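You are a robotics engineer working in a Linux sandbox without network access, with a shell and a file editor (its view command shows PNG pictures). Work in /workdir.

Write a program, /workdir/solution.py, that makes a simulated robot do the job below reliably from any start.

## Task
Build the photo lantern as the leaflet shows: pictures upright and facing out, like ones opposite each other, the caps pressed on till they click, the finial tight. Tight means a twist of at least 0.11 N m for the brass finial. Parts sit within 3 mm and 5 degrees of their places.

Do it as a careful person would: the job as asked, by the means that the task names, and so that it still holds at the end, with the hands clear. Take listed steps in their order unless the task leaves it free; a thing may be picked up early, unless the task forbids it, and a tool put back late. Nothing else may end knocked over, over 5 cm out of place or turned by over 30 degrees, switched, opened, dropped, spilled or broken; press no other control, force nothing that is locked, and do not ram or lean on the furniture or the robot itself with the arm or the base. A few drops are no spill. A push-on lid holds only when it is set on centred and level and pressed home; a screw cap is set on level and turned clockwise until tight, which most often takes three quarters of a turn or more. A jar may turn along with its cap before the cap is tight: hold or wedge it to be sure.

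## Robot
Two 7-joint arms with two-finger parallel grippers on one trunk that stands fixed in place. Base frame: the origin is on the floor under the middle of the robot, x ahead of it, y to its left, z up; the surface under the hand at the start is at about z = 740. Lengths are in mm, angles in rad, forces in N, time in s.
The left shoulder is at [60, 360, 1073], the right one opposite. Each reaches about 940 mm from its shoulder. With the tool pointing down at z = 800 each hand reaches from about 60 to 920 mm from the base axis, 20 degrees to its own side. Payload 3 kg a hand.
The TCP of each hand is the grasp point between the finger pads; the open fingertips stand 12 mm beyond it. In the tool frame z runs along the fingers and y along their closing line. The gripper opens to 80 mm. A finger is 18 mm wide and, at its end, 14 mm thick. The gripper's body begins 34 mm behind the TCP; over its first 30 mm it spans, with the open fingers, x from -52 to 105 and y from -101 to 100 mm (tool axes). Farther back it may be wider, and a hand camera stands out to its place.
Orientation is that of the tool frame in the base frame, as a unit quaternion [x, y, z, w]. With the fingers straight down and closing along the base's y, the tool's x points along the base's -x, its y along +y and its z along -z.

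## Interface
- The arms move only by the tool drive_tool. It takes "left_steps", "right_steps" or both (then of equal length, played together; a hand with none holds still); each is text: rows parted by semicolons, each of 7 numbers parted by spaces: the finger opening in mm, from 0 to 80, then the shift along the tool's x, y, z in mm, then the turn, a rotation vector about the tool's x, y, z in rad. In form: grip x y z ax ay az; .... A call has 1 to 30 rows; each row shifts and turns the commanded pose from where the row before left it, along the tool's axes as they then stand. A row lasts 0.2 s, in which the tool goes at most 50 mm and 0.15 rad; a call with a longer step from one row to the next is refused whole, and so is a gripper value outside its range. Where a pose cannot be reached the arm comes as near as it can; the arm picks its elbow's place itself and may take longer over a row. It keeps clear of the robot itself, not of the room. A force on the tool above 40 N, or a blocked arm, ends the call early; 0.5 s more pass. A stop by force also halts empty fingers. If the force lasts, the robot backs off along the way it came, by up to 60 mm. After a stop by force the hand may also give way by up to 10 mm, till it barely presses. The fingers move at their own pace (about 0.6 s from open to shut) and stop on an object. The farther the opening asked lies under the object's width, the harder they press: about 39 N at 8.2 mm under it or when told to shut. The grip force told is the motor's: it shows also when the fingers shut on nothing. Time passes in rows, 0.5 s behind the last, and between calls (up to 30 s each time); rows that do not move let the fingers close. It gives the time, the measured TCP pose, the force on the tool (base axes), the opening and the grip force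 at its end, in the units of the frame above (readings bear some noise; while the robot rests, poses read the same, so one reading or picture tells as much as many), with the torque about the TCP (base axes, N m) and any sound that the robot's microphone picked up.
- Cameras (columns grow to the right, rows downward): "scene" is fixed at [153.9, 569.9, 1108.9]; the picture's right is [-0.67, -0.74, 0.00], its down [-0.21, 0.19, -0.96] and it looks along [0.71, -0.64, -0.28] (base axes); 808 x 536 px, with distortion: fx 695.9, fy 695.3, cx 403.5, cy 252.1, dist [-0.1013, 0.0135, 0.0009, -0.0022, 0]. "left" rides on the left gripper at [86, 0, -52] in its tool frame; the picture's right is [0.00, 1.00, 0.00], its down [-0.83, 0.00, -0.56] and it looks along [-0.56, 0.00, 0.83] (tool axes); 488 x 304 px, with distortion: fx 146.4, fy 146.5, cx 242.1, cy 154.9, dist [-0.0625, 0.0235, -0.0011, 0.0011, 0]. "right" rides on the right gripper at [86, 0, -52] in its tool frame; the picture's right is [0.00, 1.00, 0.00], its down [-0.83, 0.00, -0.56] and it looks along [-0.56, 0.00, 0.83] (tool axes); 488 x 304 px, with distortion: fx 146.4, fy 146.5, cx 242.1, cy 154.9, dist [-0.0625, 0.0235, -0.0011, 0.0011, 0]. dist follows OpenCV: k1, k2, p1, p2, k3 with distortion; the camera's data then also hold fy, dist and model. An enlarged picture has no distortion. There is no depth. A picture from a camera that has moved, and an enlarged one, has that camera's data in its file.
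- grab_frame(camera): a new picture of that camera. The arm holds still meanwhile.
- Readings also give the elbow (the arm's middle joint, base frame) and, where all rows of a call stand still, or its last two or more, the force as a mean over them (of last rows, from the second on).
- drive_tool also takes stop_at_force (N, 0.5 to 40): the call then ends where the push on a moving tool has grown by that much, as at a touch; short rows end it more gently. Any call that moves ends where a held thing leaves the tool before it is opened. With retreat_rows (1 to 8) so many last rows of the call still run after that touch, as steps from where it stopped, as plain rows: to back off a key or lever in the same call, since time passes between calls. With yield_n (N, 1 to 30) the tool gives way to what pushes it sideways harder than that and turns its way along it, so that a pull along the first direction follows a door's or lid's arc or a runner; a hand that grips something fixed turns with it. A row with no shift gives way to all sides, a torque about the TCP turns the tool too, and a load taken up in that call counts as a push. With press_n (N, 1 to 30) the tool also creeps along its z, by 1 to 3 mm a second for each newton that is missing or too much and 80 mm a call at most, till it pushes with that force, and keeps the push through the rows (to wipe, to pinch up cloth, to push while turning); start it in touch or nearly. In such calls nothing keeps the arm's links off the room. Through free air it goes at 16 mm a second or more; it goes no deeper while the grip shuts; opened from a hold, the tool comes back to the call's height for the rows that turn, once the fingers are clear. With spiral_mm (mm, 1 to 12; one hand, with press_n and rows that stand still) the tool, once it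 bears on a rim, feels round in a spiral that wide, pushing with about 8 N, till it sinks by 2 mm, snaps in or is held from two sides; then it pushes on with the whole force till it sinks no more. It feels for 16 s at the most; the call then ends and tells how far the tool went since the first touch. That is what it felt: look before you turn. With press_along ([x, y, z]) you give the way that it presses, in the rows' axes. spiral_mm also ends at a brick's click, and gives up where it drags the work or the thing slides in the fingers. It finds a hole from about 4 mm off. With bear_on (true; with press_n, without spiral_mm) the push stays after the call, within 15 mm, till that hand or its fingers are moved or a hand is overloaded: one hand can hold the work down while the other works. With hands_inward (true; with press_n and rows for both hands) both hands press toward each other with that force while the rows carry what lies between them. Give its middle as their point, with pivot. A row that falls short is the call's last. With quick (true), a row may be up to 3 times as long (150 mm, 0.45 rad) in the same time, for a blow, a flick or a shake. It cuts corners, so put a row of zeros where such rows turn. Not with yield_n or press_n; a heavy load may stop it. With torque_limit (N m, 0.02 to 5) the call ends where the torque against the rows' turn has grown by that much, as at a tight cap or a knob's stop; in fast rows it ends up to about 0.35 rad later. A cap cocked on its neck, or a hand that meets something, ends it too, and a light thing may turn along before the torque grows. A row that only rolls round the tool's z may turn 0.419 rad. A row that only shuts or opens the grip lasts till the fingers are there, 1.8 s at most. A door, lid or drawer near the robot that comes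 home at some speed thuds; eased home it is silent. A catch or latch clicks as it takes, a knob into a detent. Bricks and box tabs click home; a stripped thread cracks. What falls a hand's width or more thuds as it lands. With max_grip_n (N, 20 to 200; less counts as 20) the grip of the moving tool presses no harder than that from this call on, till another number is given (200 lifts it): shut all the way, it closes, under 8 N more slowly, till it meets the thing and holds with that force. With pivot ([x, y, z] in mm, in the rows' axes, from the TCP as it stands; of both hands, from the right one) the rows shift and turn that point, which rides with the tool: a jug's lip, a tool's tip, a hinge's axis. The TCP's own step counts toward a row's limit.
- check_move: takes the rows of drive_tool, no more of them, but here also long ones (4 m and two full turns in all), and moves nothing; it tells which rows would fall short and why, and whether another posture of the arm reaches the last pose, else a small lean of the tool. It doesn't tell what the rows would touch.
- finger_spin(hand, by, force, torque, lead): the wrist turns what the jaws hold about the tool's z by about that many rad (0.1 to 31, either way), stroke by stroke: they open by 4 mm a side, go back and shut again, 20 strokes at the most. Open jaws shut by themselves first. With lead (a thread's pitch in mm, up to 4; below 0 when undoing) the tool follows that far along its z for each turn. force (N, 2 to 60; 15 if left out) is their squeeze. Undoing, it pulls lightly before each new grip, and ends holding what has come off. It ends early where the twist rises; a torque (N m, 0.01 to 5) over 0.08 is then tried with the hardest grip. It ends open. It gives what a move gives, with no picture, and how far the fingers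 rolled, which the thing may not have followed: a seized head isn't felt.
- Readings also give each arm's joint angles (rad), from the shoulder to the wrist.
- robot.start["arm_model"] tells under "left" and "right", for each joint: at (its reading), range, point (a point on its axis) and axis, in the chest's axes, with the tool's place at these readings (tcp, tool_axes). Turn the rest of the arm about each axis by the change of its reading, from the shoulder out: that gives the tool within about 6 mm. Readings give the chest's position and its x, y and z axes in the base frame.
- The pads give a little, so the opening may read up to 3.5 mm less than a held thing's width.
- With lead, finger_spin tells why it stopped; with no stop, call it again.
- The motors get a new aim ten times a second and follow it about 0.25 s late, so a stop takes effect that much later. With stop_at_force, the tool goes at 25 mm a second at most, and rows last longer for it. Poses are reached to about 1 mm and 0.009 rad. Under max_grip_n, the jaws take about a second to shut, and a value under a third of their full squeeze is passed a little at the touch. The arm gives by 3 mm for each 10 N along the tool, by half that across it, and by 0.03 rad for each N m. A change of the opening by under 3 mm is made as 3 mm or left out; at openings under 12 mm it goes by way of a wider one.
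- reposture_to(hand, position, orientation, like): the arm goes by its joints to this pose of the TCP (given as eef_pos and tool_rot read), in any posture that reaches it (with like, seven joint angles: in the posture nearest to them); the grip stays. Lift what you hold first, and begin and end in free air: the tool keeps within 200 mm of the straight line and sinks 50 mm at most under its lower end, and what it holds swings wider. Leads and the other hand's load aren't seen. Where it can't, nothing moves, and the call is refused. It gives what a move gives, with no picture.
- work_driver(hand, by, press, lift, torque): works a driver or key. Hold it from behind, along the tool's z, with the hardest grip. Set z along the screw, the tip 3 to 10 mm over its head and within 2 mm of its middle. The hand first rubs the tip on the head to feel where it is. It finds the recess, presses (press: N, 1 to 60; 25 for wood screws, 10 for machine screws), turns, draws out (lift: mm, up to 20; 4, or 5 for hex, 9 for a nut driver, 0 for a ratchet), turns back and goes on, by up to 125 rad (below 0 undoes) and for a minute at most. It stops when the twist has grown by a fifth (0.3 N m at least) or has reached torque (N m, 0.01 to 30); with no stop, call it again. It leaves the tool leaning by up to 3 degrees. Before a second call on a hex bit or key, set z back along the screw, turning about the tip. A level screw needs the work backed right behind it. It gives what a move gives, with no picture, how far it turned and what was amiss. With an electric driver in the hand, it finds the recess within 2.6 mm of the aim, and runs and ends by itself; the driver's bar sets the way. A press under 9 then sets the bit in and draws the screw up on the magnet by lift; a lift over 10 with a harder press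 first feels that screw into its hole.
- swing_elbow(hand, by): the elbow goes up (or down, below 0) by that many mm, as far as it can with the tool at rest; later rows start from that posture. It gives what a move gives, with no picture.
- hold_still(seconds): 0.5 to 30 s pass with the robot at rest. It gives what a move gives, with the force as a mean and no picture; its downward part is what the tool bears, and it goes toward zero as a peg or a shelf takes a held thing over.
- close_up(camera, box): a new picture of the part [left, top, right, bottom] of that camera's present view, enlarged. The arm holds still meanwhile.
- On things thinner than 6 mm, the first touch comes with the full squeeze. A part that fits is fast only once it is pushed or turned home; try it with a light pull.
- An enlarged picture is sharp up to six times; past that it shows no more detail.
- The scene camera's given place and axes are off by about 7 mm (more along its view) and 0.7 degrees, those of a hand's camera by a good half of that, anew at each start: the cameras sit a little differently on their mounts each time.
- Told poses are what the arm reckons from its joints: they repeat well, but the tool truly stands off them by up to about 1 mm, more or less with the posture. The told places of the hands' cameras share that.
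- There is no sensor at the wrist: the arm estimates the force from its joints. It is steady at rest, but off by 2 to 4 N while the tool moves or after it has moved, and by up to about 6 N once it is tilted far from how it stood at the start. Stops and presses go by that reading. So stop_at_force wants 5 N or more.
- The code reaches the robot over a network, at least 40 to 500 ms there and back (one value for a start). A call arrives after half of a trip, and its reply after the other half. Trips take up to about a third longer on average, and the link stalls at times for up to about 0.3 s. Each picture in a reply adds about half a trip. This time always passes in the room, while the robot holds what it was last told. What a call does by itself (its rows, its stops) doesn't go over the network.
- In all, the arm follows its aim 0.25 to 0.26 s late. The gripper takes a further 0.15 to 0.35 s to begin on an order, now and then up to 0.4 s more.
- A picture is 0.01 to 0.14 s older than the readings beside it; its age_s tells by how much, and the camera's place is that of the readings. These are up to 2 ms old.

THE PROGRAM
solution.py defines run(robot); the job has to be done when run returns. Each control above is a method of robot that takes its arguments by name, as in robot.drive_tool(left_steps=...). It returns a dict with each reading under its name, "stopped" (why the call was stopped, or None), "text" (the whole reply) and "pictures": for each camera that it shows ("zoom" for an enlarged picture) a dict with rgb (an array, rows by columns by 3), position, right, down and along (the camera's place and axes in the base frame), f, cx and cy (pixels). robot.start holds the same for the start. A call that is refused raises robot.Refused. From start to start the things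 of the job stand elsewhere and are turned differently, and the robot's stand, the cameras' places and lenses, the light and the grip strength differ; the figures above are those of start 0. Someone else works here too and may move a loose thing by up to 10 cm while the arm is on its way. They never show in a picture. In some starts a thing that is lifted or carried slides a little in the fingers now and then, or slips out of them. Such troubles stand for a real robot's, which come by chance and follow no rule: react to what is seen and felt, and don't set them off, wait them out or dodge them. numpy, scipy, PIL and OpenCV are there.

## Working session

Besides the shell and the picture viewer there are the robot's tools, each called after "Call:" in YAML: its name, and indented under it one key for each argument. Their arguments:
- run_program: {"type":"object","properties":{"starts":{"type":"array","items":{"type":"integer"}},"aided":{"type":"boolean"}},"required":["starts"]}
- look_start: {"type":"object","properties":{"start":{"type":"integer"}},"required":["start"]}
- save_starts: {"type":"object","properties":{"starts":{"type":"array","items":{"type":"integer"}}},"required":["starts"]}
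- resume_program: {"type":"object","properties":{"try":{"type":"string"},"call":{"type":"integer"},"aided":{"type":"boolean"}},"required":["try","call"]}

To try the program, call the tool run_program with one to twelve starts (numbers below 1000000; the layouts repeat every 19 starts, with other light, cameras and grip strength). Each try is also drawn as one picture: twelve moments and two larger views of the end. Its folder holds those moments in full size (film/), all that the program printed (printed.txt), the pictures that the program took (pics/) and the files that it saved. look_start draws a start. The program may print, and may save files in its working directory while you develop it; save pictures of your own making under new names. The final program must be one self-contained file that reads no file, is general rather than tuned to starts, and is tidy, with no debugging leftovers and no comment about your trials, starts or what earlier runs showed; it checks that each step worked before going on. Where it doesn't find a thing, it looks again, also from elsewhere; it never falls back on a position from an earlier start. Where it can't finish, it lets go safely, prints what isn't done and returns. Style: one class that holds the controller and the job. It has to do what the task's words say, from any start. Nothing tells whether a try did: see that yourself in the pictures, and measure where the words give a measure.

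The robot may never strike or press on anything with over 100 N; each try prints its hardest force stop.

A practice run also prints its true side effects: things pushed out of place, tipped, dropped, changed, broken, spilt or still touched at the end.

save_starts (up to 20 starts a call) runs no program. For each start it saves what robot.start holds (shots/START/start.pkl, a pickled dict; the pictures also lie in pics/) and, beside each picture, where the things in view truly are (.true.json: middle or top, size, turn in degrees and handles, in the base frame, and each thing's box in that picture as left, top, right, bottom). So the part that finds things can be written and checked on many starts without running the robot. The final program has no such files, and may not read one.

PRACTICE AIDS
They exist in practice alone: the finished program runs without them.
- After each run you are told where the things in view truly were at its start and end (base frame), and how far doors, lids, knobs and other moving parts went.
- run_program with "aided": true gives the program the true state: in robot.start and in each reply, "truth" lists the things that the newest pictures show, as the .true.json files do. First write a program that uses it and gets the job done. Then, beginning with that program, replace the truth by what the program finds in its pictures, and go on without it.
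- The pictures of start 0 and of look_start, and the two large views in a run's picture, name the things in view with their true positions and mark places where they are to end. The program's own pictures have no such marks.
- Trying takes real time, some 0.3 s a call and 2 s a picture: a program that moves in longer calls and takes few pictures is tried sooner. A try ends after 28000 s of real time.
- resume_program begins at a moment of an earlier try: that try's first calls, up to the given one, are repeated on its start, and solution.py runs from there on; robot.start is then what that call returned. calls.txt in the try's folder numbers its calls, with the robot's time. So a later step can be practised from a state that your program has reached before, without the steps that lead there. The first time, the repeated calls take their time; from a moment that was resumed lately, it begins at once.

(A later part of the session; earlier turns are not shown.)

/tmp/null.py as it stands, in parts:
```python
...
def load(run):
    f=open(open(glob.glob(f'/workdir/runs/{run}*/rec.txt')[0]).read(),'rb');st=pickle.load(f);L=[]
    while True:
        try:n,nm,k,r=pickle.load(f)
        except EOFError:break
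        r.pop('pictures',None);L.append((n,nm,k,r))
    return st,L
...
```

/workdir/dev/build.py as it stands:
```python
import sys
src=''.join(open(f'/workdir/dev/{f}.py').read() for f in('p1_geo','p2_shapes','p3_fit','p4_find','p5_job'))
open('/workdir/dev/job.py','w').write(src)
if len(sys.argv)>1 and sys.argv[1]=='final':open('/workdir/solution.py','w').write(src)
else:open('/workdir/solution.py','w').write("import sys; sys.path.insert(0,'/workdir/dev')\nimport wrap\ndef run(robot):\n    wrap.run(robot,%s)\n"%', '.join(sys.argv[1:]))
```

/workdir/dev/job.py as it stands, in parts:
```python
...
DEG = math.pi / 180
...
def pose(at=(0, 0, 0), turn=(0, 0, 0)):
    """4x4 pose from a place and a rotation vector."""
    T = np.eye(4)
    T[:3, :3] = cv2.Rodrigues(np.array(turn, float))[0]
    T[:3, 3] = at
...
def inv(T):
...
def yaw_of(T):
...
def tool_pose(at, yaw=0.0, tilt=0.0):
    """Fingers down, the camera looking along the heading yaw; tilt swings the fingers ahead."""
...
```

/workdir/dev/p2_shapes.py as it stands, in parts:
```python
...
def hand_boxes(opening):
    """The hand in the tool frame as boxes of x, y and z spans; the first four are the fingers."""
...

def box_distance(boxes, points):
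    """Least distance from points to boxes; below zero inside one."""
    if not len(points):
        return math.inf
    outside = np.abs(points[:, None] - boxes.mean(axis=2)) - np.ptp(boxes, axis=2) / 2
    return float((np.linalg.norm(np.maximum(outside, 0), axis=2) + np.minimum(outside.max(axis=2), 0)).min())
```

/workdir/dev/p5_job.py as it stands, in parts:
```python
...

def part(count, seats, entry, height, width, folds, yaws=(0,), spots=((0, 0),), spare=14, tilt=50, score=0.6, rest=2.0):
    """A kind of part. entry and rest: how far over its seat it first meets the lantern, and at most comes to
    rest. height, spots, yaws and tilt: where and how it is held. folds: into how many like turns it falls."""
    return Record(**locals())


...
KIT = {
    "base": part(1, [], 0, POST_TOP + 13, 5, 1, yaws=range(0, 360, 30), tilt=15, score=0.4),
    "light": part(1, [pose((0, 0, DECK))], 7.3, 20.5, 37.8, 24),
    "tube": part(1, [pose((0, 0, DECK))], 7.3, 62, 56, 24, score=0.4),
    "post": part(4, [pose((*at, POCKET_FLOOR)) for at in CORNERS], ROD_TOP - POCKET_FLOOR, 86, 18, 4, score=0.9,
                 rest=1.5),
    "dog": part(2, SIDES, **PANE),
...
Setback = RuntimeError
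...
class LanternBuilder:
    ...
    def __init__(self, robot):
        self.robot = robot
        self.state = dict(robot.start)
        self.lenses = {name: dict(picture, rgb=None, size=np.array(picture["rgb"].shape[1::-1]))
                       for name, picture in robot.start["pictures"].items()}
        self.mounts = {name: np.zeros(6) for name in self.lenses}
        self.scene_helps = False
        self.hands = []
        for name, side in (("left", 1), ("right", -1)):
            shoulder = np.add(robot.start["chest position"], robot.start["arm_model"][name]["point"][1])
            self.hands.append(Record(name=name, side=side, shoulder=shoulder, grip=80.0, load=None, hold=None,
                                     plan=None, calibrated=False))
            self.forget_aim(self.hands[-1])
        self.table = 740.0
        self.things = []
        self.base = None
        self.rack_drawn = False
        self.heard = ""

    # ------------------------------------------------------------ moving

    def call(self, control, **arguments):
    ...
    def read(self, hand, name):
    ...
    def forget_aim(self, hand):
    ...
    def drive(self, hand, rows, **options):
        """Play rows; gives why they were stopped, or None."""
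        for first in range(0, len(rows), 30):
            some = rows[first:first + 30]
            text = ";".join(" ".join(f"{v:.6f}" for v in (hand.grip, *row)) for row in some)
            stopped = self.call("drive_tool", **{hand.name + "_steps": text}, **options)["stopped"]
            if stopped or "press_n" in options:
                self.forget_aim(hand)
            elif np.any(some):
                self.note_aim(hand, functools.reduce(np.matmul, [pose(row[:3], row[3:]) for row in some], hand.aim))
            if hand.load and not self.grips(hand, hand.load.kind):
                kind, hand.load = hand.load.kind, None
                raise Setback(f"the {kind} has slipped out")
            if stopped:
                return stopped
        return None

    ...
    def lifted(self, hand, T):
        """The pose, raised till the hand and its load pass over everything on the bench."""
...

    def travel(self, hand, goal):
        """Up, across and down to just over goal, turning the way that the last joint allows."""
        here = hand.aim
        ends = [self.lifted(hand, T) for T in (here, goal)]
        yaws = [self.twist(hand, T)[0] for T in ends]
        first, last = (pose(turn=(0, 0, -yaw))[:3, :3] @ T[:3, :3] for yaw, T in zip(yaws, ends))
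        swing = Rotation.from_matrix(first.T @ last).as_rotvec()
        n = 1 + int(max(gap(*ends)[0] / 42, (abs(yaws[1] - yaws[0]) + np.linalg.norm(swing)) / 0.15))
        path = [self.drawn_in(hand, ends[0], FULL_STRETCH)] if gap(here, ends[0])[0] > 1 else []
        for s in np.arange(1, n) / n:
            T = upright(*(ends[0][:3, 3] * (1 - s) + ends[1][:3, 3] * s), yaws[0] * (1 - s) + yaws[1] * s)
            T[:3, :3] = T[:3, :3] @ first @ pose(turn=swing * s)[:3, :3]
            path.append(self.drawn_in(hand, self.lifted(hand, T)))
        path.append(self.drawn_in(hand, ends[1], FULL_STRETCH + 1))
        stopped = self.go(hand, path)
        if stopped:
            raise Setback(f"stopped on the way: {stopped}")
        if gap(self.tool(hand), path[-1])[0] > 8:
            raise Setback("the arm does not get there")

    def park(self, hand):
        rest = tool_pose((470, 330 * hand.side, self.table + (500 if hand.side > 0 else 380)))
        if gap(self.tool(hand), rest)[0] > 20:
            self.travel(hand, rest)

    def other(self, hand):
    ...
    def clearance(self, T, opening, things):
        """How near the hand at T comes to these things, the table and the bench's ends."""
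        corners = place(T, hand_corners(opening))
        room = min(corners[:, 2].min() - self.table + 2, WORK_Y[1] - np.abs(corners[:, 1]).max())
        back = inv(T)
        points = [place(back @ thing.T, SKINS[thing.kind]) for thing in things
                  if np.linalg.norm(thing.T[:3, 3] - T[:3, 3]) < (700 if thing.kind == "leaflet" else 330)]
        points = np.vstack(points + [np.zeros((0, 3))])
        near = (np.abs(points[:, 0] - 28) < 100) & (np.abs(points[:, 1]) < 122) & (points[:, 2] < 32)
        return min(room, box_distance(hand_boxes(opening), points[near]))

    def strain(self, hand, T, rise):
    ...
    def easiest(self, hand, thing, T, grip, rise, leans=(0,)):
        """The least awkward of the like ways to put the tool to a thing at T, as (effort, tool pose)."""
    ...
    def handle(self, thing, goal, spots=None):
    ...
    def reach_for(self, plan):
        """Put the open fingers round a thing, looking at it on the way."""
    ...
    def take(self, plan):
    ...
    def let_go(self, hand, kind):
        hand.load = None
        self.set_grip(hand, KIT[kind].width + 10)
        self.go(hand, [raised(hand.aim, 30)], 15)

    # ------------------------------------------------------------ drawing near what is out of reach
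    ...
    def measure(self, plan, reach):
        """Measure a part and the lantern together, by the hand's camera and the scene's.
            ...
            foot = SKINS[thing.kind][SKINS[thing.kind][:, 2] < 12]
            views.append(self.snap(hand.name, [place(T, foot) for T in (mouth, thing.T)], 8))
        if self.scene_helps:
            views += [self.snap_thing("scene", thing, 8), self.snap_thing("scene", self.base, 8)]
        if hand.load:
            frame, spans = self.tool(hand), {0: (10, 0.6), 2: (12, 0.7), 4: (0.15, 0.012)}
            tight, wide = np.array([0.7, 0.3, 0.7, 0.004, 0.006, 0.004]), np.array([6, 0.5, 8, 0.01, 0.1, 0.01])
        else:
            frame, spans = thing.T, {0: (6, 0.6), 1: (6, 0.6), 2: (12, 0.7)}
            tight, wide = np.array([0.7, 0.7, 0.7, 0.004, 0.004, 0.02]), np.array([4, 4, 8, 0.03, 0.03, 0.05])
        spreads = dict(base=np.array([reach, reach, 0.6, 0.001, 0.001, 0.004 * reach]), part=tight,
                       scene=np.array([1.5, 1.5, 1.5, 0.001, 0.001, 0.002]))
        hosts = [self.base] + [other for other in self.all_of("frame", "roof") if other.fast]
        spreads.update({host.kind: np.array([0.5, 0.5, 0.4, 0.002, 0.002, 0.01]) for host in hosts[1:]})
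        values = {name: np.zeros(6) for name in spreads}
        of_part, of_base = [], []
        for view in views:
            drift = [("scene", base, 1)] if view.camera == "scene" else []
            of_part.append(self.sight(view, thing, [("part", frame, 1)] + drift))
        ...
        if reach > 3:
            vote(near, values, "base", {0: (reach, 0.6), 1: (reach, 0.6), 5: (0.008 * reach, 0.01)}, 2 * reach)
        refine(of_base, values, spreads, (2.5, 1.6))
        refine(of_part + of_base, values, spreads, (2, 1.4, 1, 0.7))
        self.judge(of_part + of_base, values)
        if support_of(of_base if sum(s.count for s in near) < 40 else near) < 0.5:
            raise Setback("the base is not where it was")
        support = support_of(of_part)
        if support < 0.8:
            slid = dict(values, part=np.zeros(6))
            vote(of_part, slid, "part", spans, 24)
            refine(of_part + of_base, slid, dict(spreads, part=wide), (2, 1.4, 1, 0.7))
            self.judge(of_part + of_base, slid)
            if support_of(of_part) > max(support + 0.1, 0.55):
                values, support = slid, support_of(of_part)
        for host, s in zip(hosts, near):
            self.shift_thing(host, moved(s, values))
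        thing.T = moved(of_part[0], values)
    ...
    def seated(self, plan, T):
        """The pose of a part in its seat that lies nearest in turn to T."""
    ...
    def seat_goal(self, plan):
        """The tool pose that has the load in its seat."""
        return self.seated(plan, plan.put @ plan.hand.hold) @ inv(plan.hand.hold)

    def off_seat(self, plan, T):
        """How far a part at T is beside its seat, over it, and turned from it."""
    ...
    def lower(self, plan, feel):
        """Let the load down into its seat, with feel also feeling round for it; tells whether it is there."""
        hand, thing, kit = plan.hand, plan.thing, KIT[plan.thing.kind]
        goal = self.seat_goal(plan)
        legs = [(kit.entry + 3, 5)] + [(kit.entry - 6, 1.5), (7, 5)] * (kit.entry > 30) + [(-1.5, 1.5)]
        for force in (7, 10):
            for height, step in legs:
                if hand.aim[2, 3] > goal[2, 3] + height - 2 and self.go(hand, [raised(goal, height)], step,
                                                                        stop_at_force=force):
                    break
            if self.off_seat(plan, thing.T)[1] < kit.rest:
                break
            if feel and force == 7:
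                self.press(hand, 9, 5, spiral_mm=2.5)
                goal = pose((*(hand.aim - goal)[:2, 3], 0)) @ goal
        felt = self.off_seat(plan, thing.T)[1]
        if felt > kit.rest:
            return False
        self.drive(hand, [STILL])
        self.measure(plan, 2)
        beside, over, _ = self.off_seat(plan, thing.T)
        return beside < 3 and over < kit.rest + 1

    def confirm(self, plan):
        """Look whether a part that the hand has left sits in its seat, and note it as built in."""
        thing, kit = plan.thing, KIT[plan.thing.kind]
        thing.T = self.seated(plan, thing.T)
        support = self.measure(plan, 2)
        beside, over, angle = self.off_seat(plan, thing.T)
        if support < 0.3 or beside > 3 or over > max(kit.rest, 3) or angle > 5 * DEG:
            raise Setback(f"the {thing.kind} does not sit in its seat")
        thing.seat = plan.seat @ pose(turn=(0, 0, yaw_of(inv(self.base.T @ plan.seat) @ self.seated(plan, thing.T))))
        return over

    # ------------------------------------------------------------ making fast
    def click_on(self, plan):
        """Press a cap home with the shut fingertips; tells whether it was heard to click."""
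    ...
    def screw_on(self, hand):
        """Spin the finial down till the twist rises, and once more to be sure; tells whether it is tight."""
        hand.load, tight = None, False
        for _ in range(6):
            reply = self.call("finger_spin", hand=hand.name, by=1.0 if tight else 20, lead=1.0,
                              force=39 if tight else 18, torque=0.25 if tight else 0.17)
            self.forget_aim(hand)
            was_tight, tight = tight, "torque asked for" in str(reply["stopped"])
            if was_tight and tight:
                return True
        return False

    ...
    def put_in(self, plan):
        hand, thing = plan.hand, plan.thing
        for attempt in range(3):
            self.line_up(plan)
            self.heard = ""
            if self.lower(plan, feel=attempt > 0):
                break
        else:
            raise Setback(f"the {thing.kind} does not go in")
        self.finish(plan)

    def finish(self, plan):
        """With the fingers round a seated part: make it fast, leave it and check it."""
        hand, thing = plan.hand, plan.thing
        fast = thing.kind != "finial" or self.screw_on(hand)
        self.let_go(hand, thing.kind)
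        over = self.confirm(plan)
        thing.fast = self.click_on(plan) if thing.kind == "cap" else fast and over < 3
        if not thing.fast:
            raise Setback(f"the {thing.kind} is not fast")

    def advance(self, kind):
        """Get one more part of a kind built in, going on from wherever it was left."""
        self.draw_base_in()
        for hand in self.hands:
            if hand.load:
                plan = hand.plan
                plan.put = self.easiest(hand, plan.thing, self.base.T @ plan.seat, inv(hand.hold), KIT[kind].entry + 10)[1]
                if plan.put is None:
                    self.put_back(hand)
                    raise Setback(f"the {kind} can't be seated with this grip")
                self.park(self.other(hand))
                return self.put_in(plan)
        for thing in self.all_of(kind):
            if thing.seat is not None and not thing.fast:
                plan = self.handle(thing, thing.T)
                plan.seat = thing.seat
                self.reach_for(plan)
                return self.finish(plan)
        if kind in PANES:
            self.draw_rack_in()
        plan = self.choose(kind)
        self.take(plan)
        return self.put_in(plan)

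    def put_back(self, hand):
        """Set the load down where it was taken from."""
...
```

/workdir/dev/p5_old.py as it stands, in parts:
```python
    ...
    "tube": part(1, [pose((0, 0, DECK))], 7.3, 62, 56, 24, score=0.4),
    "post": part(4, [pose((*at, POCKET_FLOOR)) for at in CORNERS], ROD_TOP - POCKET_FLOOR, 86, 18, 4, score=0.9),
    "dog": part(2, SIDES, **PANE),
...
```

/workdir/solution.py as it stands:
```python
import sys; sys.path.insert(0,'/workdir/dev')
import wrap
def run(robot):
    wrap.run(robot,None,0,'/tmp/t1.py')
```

```bash
cd /workdir/dev; python3 - <<'E'
import re
s=open('p5_job.py').read()
def rep(a,b):
    global s
    assert s.count(a)==1,(s.count(a),a)
    s=s.replace(a,b)
rep('''        """Up, across and down to just over goal, turning the way that the last joint allows."""
        here = hand.aim
''','''        """Up, across and down to just over goal, turning the way that the last joint allows."""
        self.raise_elbow(hand)
        here = hand.aim
''')
rep('''    def travel(self, hand, goal):
''','''    def raise_elbow(self, hand):
        """An elbow drifts sideways from move to move: swing it back up, so that it keeps off the wall."""
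        lift, swivel = self.read(hand, "joint angles")[1:3]
        if abs(swivel) > 0.3 and lift > 0.3 and self.lifted(hand, hand.aim)[2, 3] < hand.aim[2, 3] + 5:
            self.call("swing_elbow", hand=hand.name, by=100)
            self.forget_aim(hand)

    def travel(self, hand, goal):
''')
rep('''        self.raise_elbow(hand)
        here = hand.aim
''','''        here = hand.aim
''')
rep('''            raise Setback("the arm does not get there")
''','''            raise Setback("the arm does not get there")
        self.raise_elbow(hand)
''')
rep(''' and self.lifted(hand, hand.aim)[2, 3] < hand.aim[2, 3] + 5:''',':')
rep('''        rest = tool_pose((470, 330 * hand.side, self.table + (500 if hand.side > 0 else 380)))
''','''        rest = tool_pose((470, 330, self.table + 500) if hand.side > 0 else (600, -320, self.table + 400))
''')
rep('''        """How near the hand at T comes to these things, the table and the bench's ends."""''',
'''        """How near the hand comes to these things, the table and the bench's ends on its way straight down to T."""''')
rep('''        near = (np.abs(points[:, 0] - 28) < 100) & (np.abs(points[:, 1]) < 122) & (points[:, 2] < 32)
        return min(room, box_distance(hand_boxes(opening), points[near]))
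''','''        near = np.abs(points[:, :2] - (28, 0)) < (100 + 130 * abs(T[2, 0]), 122)
        return min(room, box_distance(hand_boxes(opening), points[near.all(axis=1) & (points[:, 2] < 32)], -T[2, :3]))
''')
rep('''            frame, spans = thing.T, {0: (6, 0.6), 1: (6, 0.6), 2: (12, 0.7)}
            tight, wide = np.array([0.7, 0.7, 0.7, 0.004, 0.004, 0.02]), np.array([4, 4, 8, 0.03, 0.03, 0.05])
''','''            frame, spans = thing.T, {2: (12, 0.7)}
            tight, wide = np.array([0.7, 0.7, 0.7, 0.004, 0.004, 0.02]), np.array([1, 1, 8, 0.03, 0.03, 0.02])
''')
rep("        if support < 0.8:\n            slid","        if support < (0.8 if reach > 3 else 0.55):\n            slid")
rep('''            if feel and force == 7:
''','''            if feel and force == 7 and self.off_seat(plan, thing.T)[1] > kit.entry - 8:
''')
rep('''score=0.9,
                 rest=1.5),''','''score=0.9),''')
rep("score=0.6, rest=2.0","score=0.6, rest=2.3")
rep('''        thing.T = self.seated(plan, thing.T)
        support = self.measure(plan, 2)
        beside, over, angle = self.off_seat(plan, thing.T)
        if support < 0.3 or beside > 3 or over > max(kit.rest, 3) or angle > 5 * DEG:
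            raise Setback(f"the {thing.kind} does not sit in its seat")
        thing.seat = plan.seat @ pose(turn=(0, 0, yaw_of(inv(self.base.T @ plan.seat) @ self.seated(plan, thing.T))))
        return over
''','''        self.leave_in_seat(plan)
        support = self.measure(plan, reach)
        beside, over, angle = self.off_seat(plan, thing.T)
        if support < 0.3:
            return None
        return over if beside < 3 and angle < 5 * DEG else math.inf
''')
rep('''    def confirm(self, plan):
        """Look whether a part that the hand has left sits in its seat, and note it as built in."""
        thing, kit = plan.thing, KIT[plan.thing.kind]
''','''    def leave_in_seat(self, plan):
        """Take a part to be in its seat till a look tells otherwise."""
        thing = plan.thing
        thing.T = self.seated(plan, plan.put @ inv(plan.grip) if thing.seat is None else thing.T)
        thing.seat = plan.seat @ pose(turn=(0, 0, yaw_of(inv(self.base.T @ plan.seat) @ thing.T)))

    def confirm(self, plan, reach):
        """How far over its seat a part shows that the hand has left; infinite if askew, None if it isn't there."""
        thing = plan.thing
''')
rep('''        self.finish(plan)

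    def finish(self, plan):
        """With the fingers round a seated part: make it fast, leave it and check it."""
        hand, thing = plan.hand, plan.thing
        fast = thing.kind != "finial" or self.screw_on(hand)
        self.let_go(hand, thing.kind)
        over = self.confirm(plan)
        thing.fast = self.click_on(plan) if thing.kind == "cap" else fast and over < 3
        if not thing.fast:
            raise Setback(f"the {thing.kind} is not fast")
''','''        self.leave_in_seat(plan)
        self.finish(plan)

    def finish(self, plan):
        """With the fingers round a seated part: make it fast, leave it and check it."""
        hand, thing = plan.hand, plan.thing
        tight = thing.kind != "finial" or self.screw_on(hand)
        self.let_go(hand, thing.kind)
        over = self.confirm(plan, 2)
        if over is None or over > 3:
            raise Setback(f"the {thing.kind} does not sit in its seat")
        thing.fast = self.click_on(plan) if thing.kind == "cap" else tight
        if not thing.fast:
            raise Setback(f"the {thing.kind} is not fast")

    def revisit(self, thing):
        """Look again at a part that was left in or near its seat, and do what it still needs."""
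        plan = self.handle(thing, thing.T)
        plan.seat = thing.seat
        self.park(self.other(plan.hand))
        plan.hand.grip = 60.0
        self.travel(plan.hand, thing.T @ plan.take)
        over = self.confirm(plan, 5)
        if over is None:
            thing.seat = None
            raise Setback(f"the {thing.kind} is not in the lantern")
        if over > max(KIT[thing.kind].rest, 3):
            self.take(plan)
            thing.seat = None
            self.put_in(plan)
        elif thing.kind in ("cap", "finial"):
            self.reach_for(plan)
            self.finish(plan)
        else:
            thing.fast = True
''')
rep('''                plan = self.handle(thing, thing.T)
                plan.seat = thing.seat
                self.reach_for(plan)
                return self.finish(plan)
''','''                self.heard = ""
                return self.revisit(thing)
''')
rep('''                kind, hand.load = hand.load.kind, None
                raise Setback(f"the {kind} has slipped out")
''','''                hand.load = None
                self.leave_in_seat(hand.plan)
                raise Setback(f"the {hand.plan.thing.kind} has slipped out")
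''')
rep('''        self.leave_in_seat(plan)
        self.finish(plan)
''','''        hand.load = None
        self.leave_in_seat(plan)
        self.finish(plan)
''')
rep("        hand.load, tight = None, False\n","        tight = False\n")
rep('''        self.leave_in_seat(plan)
        support = self.measure(plan, reach)
''','''        thing.T = self.seated(plan, thing.T)
        support = self.measure(plan, reach)
''')
rep("plan.put @ inv(plan.grip) if thing.seat is None else thing.T)","plan.put @ plan.hand.hold)")
open('p5_job.py','w').write(s)
s=open('p2_shapes.py').read()
a=s.index('def box_distance')
s=s[:a]+'''def box_distance(boxes, points, way):
    """Least distance from boxes to points that pass by them along a way; below zero inside one."""
    if not len(points):
        return math.inf
    ahead = np.maximum(boxes[:, 2].T[:, None] - points[:, 2:], 0) / way[2]
    outside = np.abs(points[:, None] + ahead[..., None] * way - boxes.mean(axis=2)) - np.ptp(boxes, axis=2) / 2
    worst = outside.max(axis=3)
    return float(worst.min() if worst.min() < 0 else np.linalg.norm(np.maximum(outside, 0), axis=3).min())


'''
open('p2_shapes.py','w').write(s)
E
python3 build.py; cat /tmp/plan_test.py
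```

```text
import sys,json,time;sys.path.insert(0,'/workdir/dev')
exec(open('/workdir/dev/off.py').read())
NM={'lantern base':'base','battery tea light':'light','diffuser tube':'tube','top frame':'frame','lantern roof':'roof','corner post':'post','dog picture pane':'dog','hills picture pane':'hills','push cap':'cap'}
def truth(s):
    seen={}
    for c in ['scene','left','right']:
        for t in json.load(open(f'/workdir/shots/{s}/pics/000_{c}.true.json'))['things']:seen[(t['name'],tuple(t['centre']))]=t
    return [Record(kind=NM[t['name']],T=upright(*t['centre'][:2],t['foot_top_z'][0],(t['yaw']+90)*DEG)) for t in seen.values()]
def strain(side,T):
    d=T[:3,3]-207*T[:3,2]-[60,360*side,1073];a=d@T[:3,2]
    return math.hypot(a,np.linalg.norm(d-a*T[:3,2])-88)
if __name__=='__main__':
  for s in range(19):
    th=truth(s);B=[t for t in th if t.kind=='base'][0].T;out=[]
    for t in th:
        if t.kind in('dog','hills'):
            best=[]
            for tilt in range(0,46,5):
                m=min(max(strain(1,raised(t.T,h)@tool_pose((0,y,84),90*DEG,k*tilt*DEG)) for h in(0,25)) for k in(1,-1) for y in(-20,0,20))
                if m<708:best=tilt;break
            else:best=f'X{m:.0f}'
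            out.append(f'{t.kind}{t.T[0,3]:.0f},{t.T[1,3]:.0f}:{best}')
    print(s,f'{B[0,3]:.0f} {B[1,3]:.0f} {yaw_of(B)/DEG:.0f}',len(th),' '.join(out), 'fin',[round(strain(k,B@tool_pose((0,0,180)))) for k in(1,-1)])
```

```bash
cd /workdir/dev; python3 - <<'E'
s=open('p5_job.py').read()
def rep(a,b):
    global s
    assert s.count(a)==1,(s.count(a),a)
    s=s.replace(a,b)
rep('''                plan.put = self.easiest(hand, plan.thing, self.base.T @ plan.seat, inv(hand.hold), KIT[kind].entry + 10)[1]
                if plan.put is None:
                    self.put_back(hand)
                    raise Setback(f"the {kind} can't be seated with this grip")
''','''                _, put = self.easiest(hand, plan.thing, self.base.T @ plan.seat, inv(hand.hold), KIT[kind].entry + 10)
                if put is None:
                    self.put_back(hand)
                    raise Setback(f"the {kind} can't be seated with this grip")
                plan.put = put
''')
open('p5_job.py','w').write(s)
E
python3 build.py; python3 -c "import job"; df -h /workdir | tail -1; du -sh ../rec ../runs; free -m
```

```text
/dev/vda        252G  4.4G   77G   6% /
1.7G	../rec
1.4G	../runs
               total        used        free      shared  buff/cache   available
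Mem:            3984         320        3503          13         390        3664
Swap:              0           0           0
```

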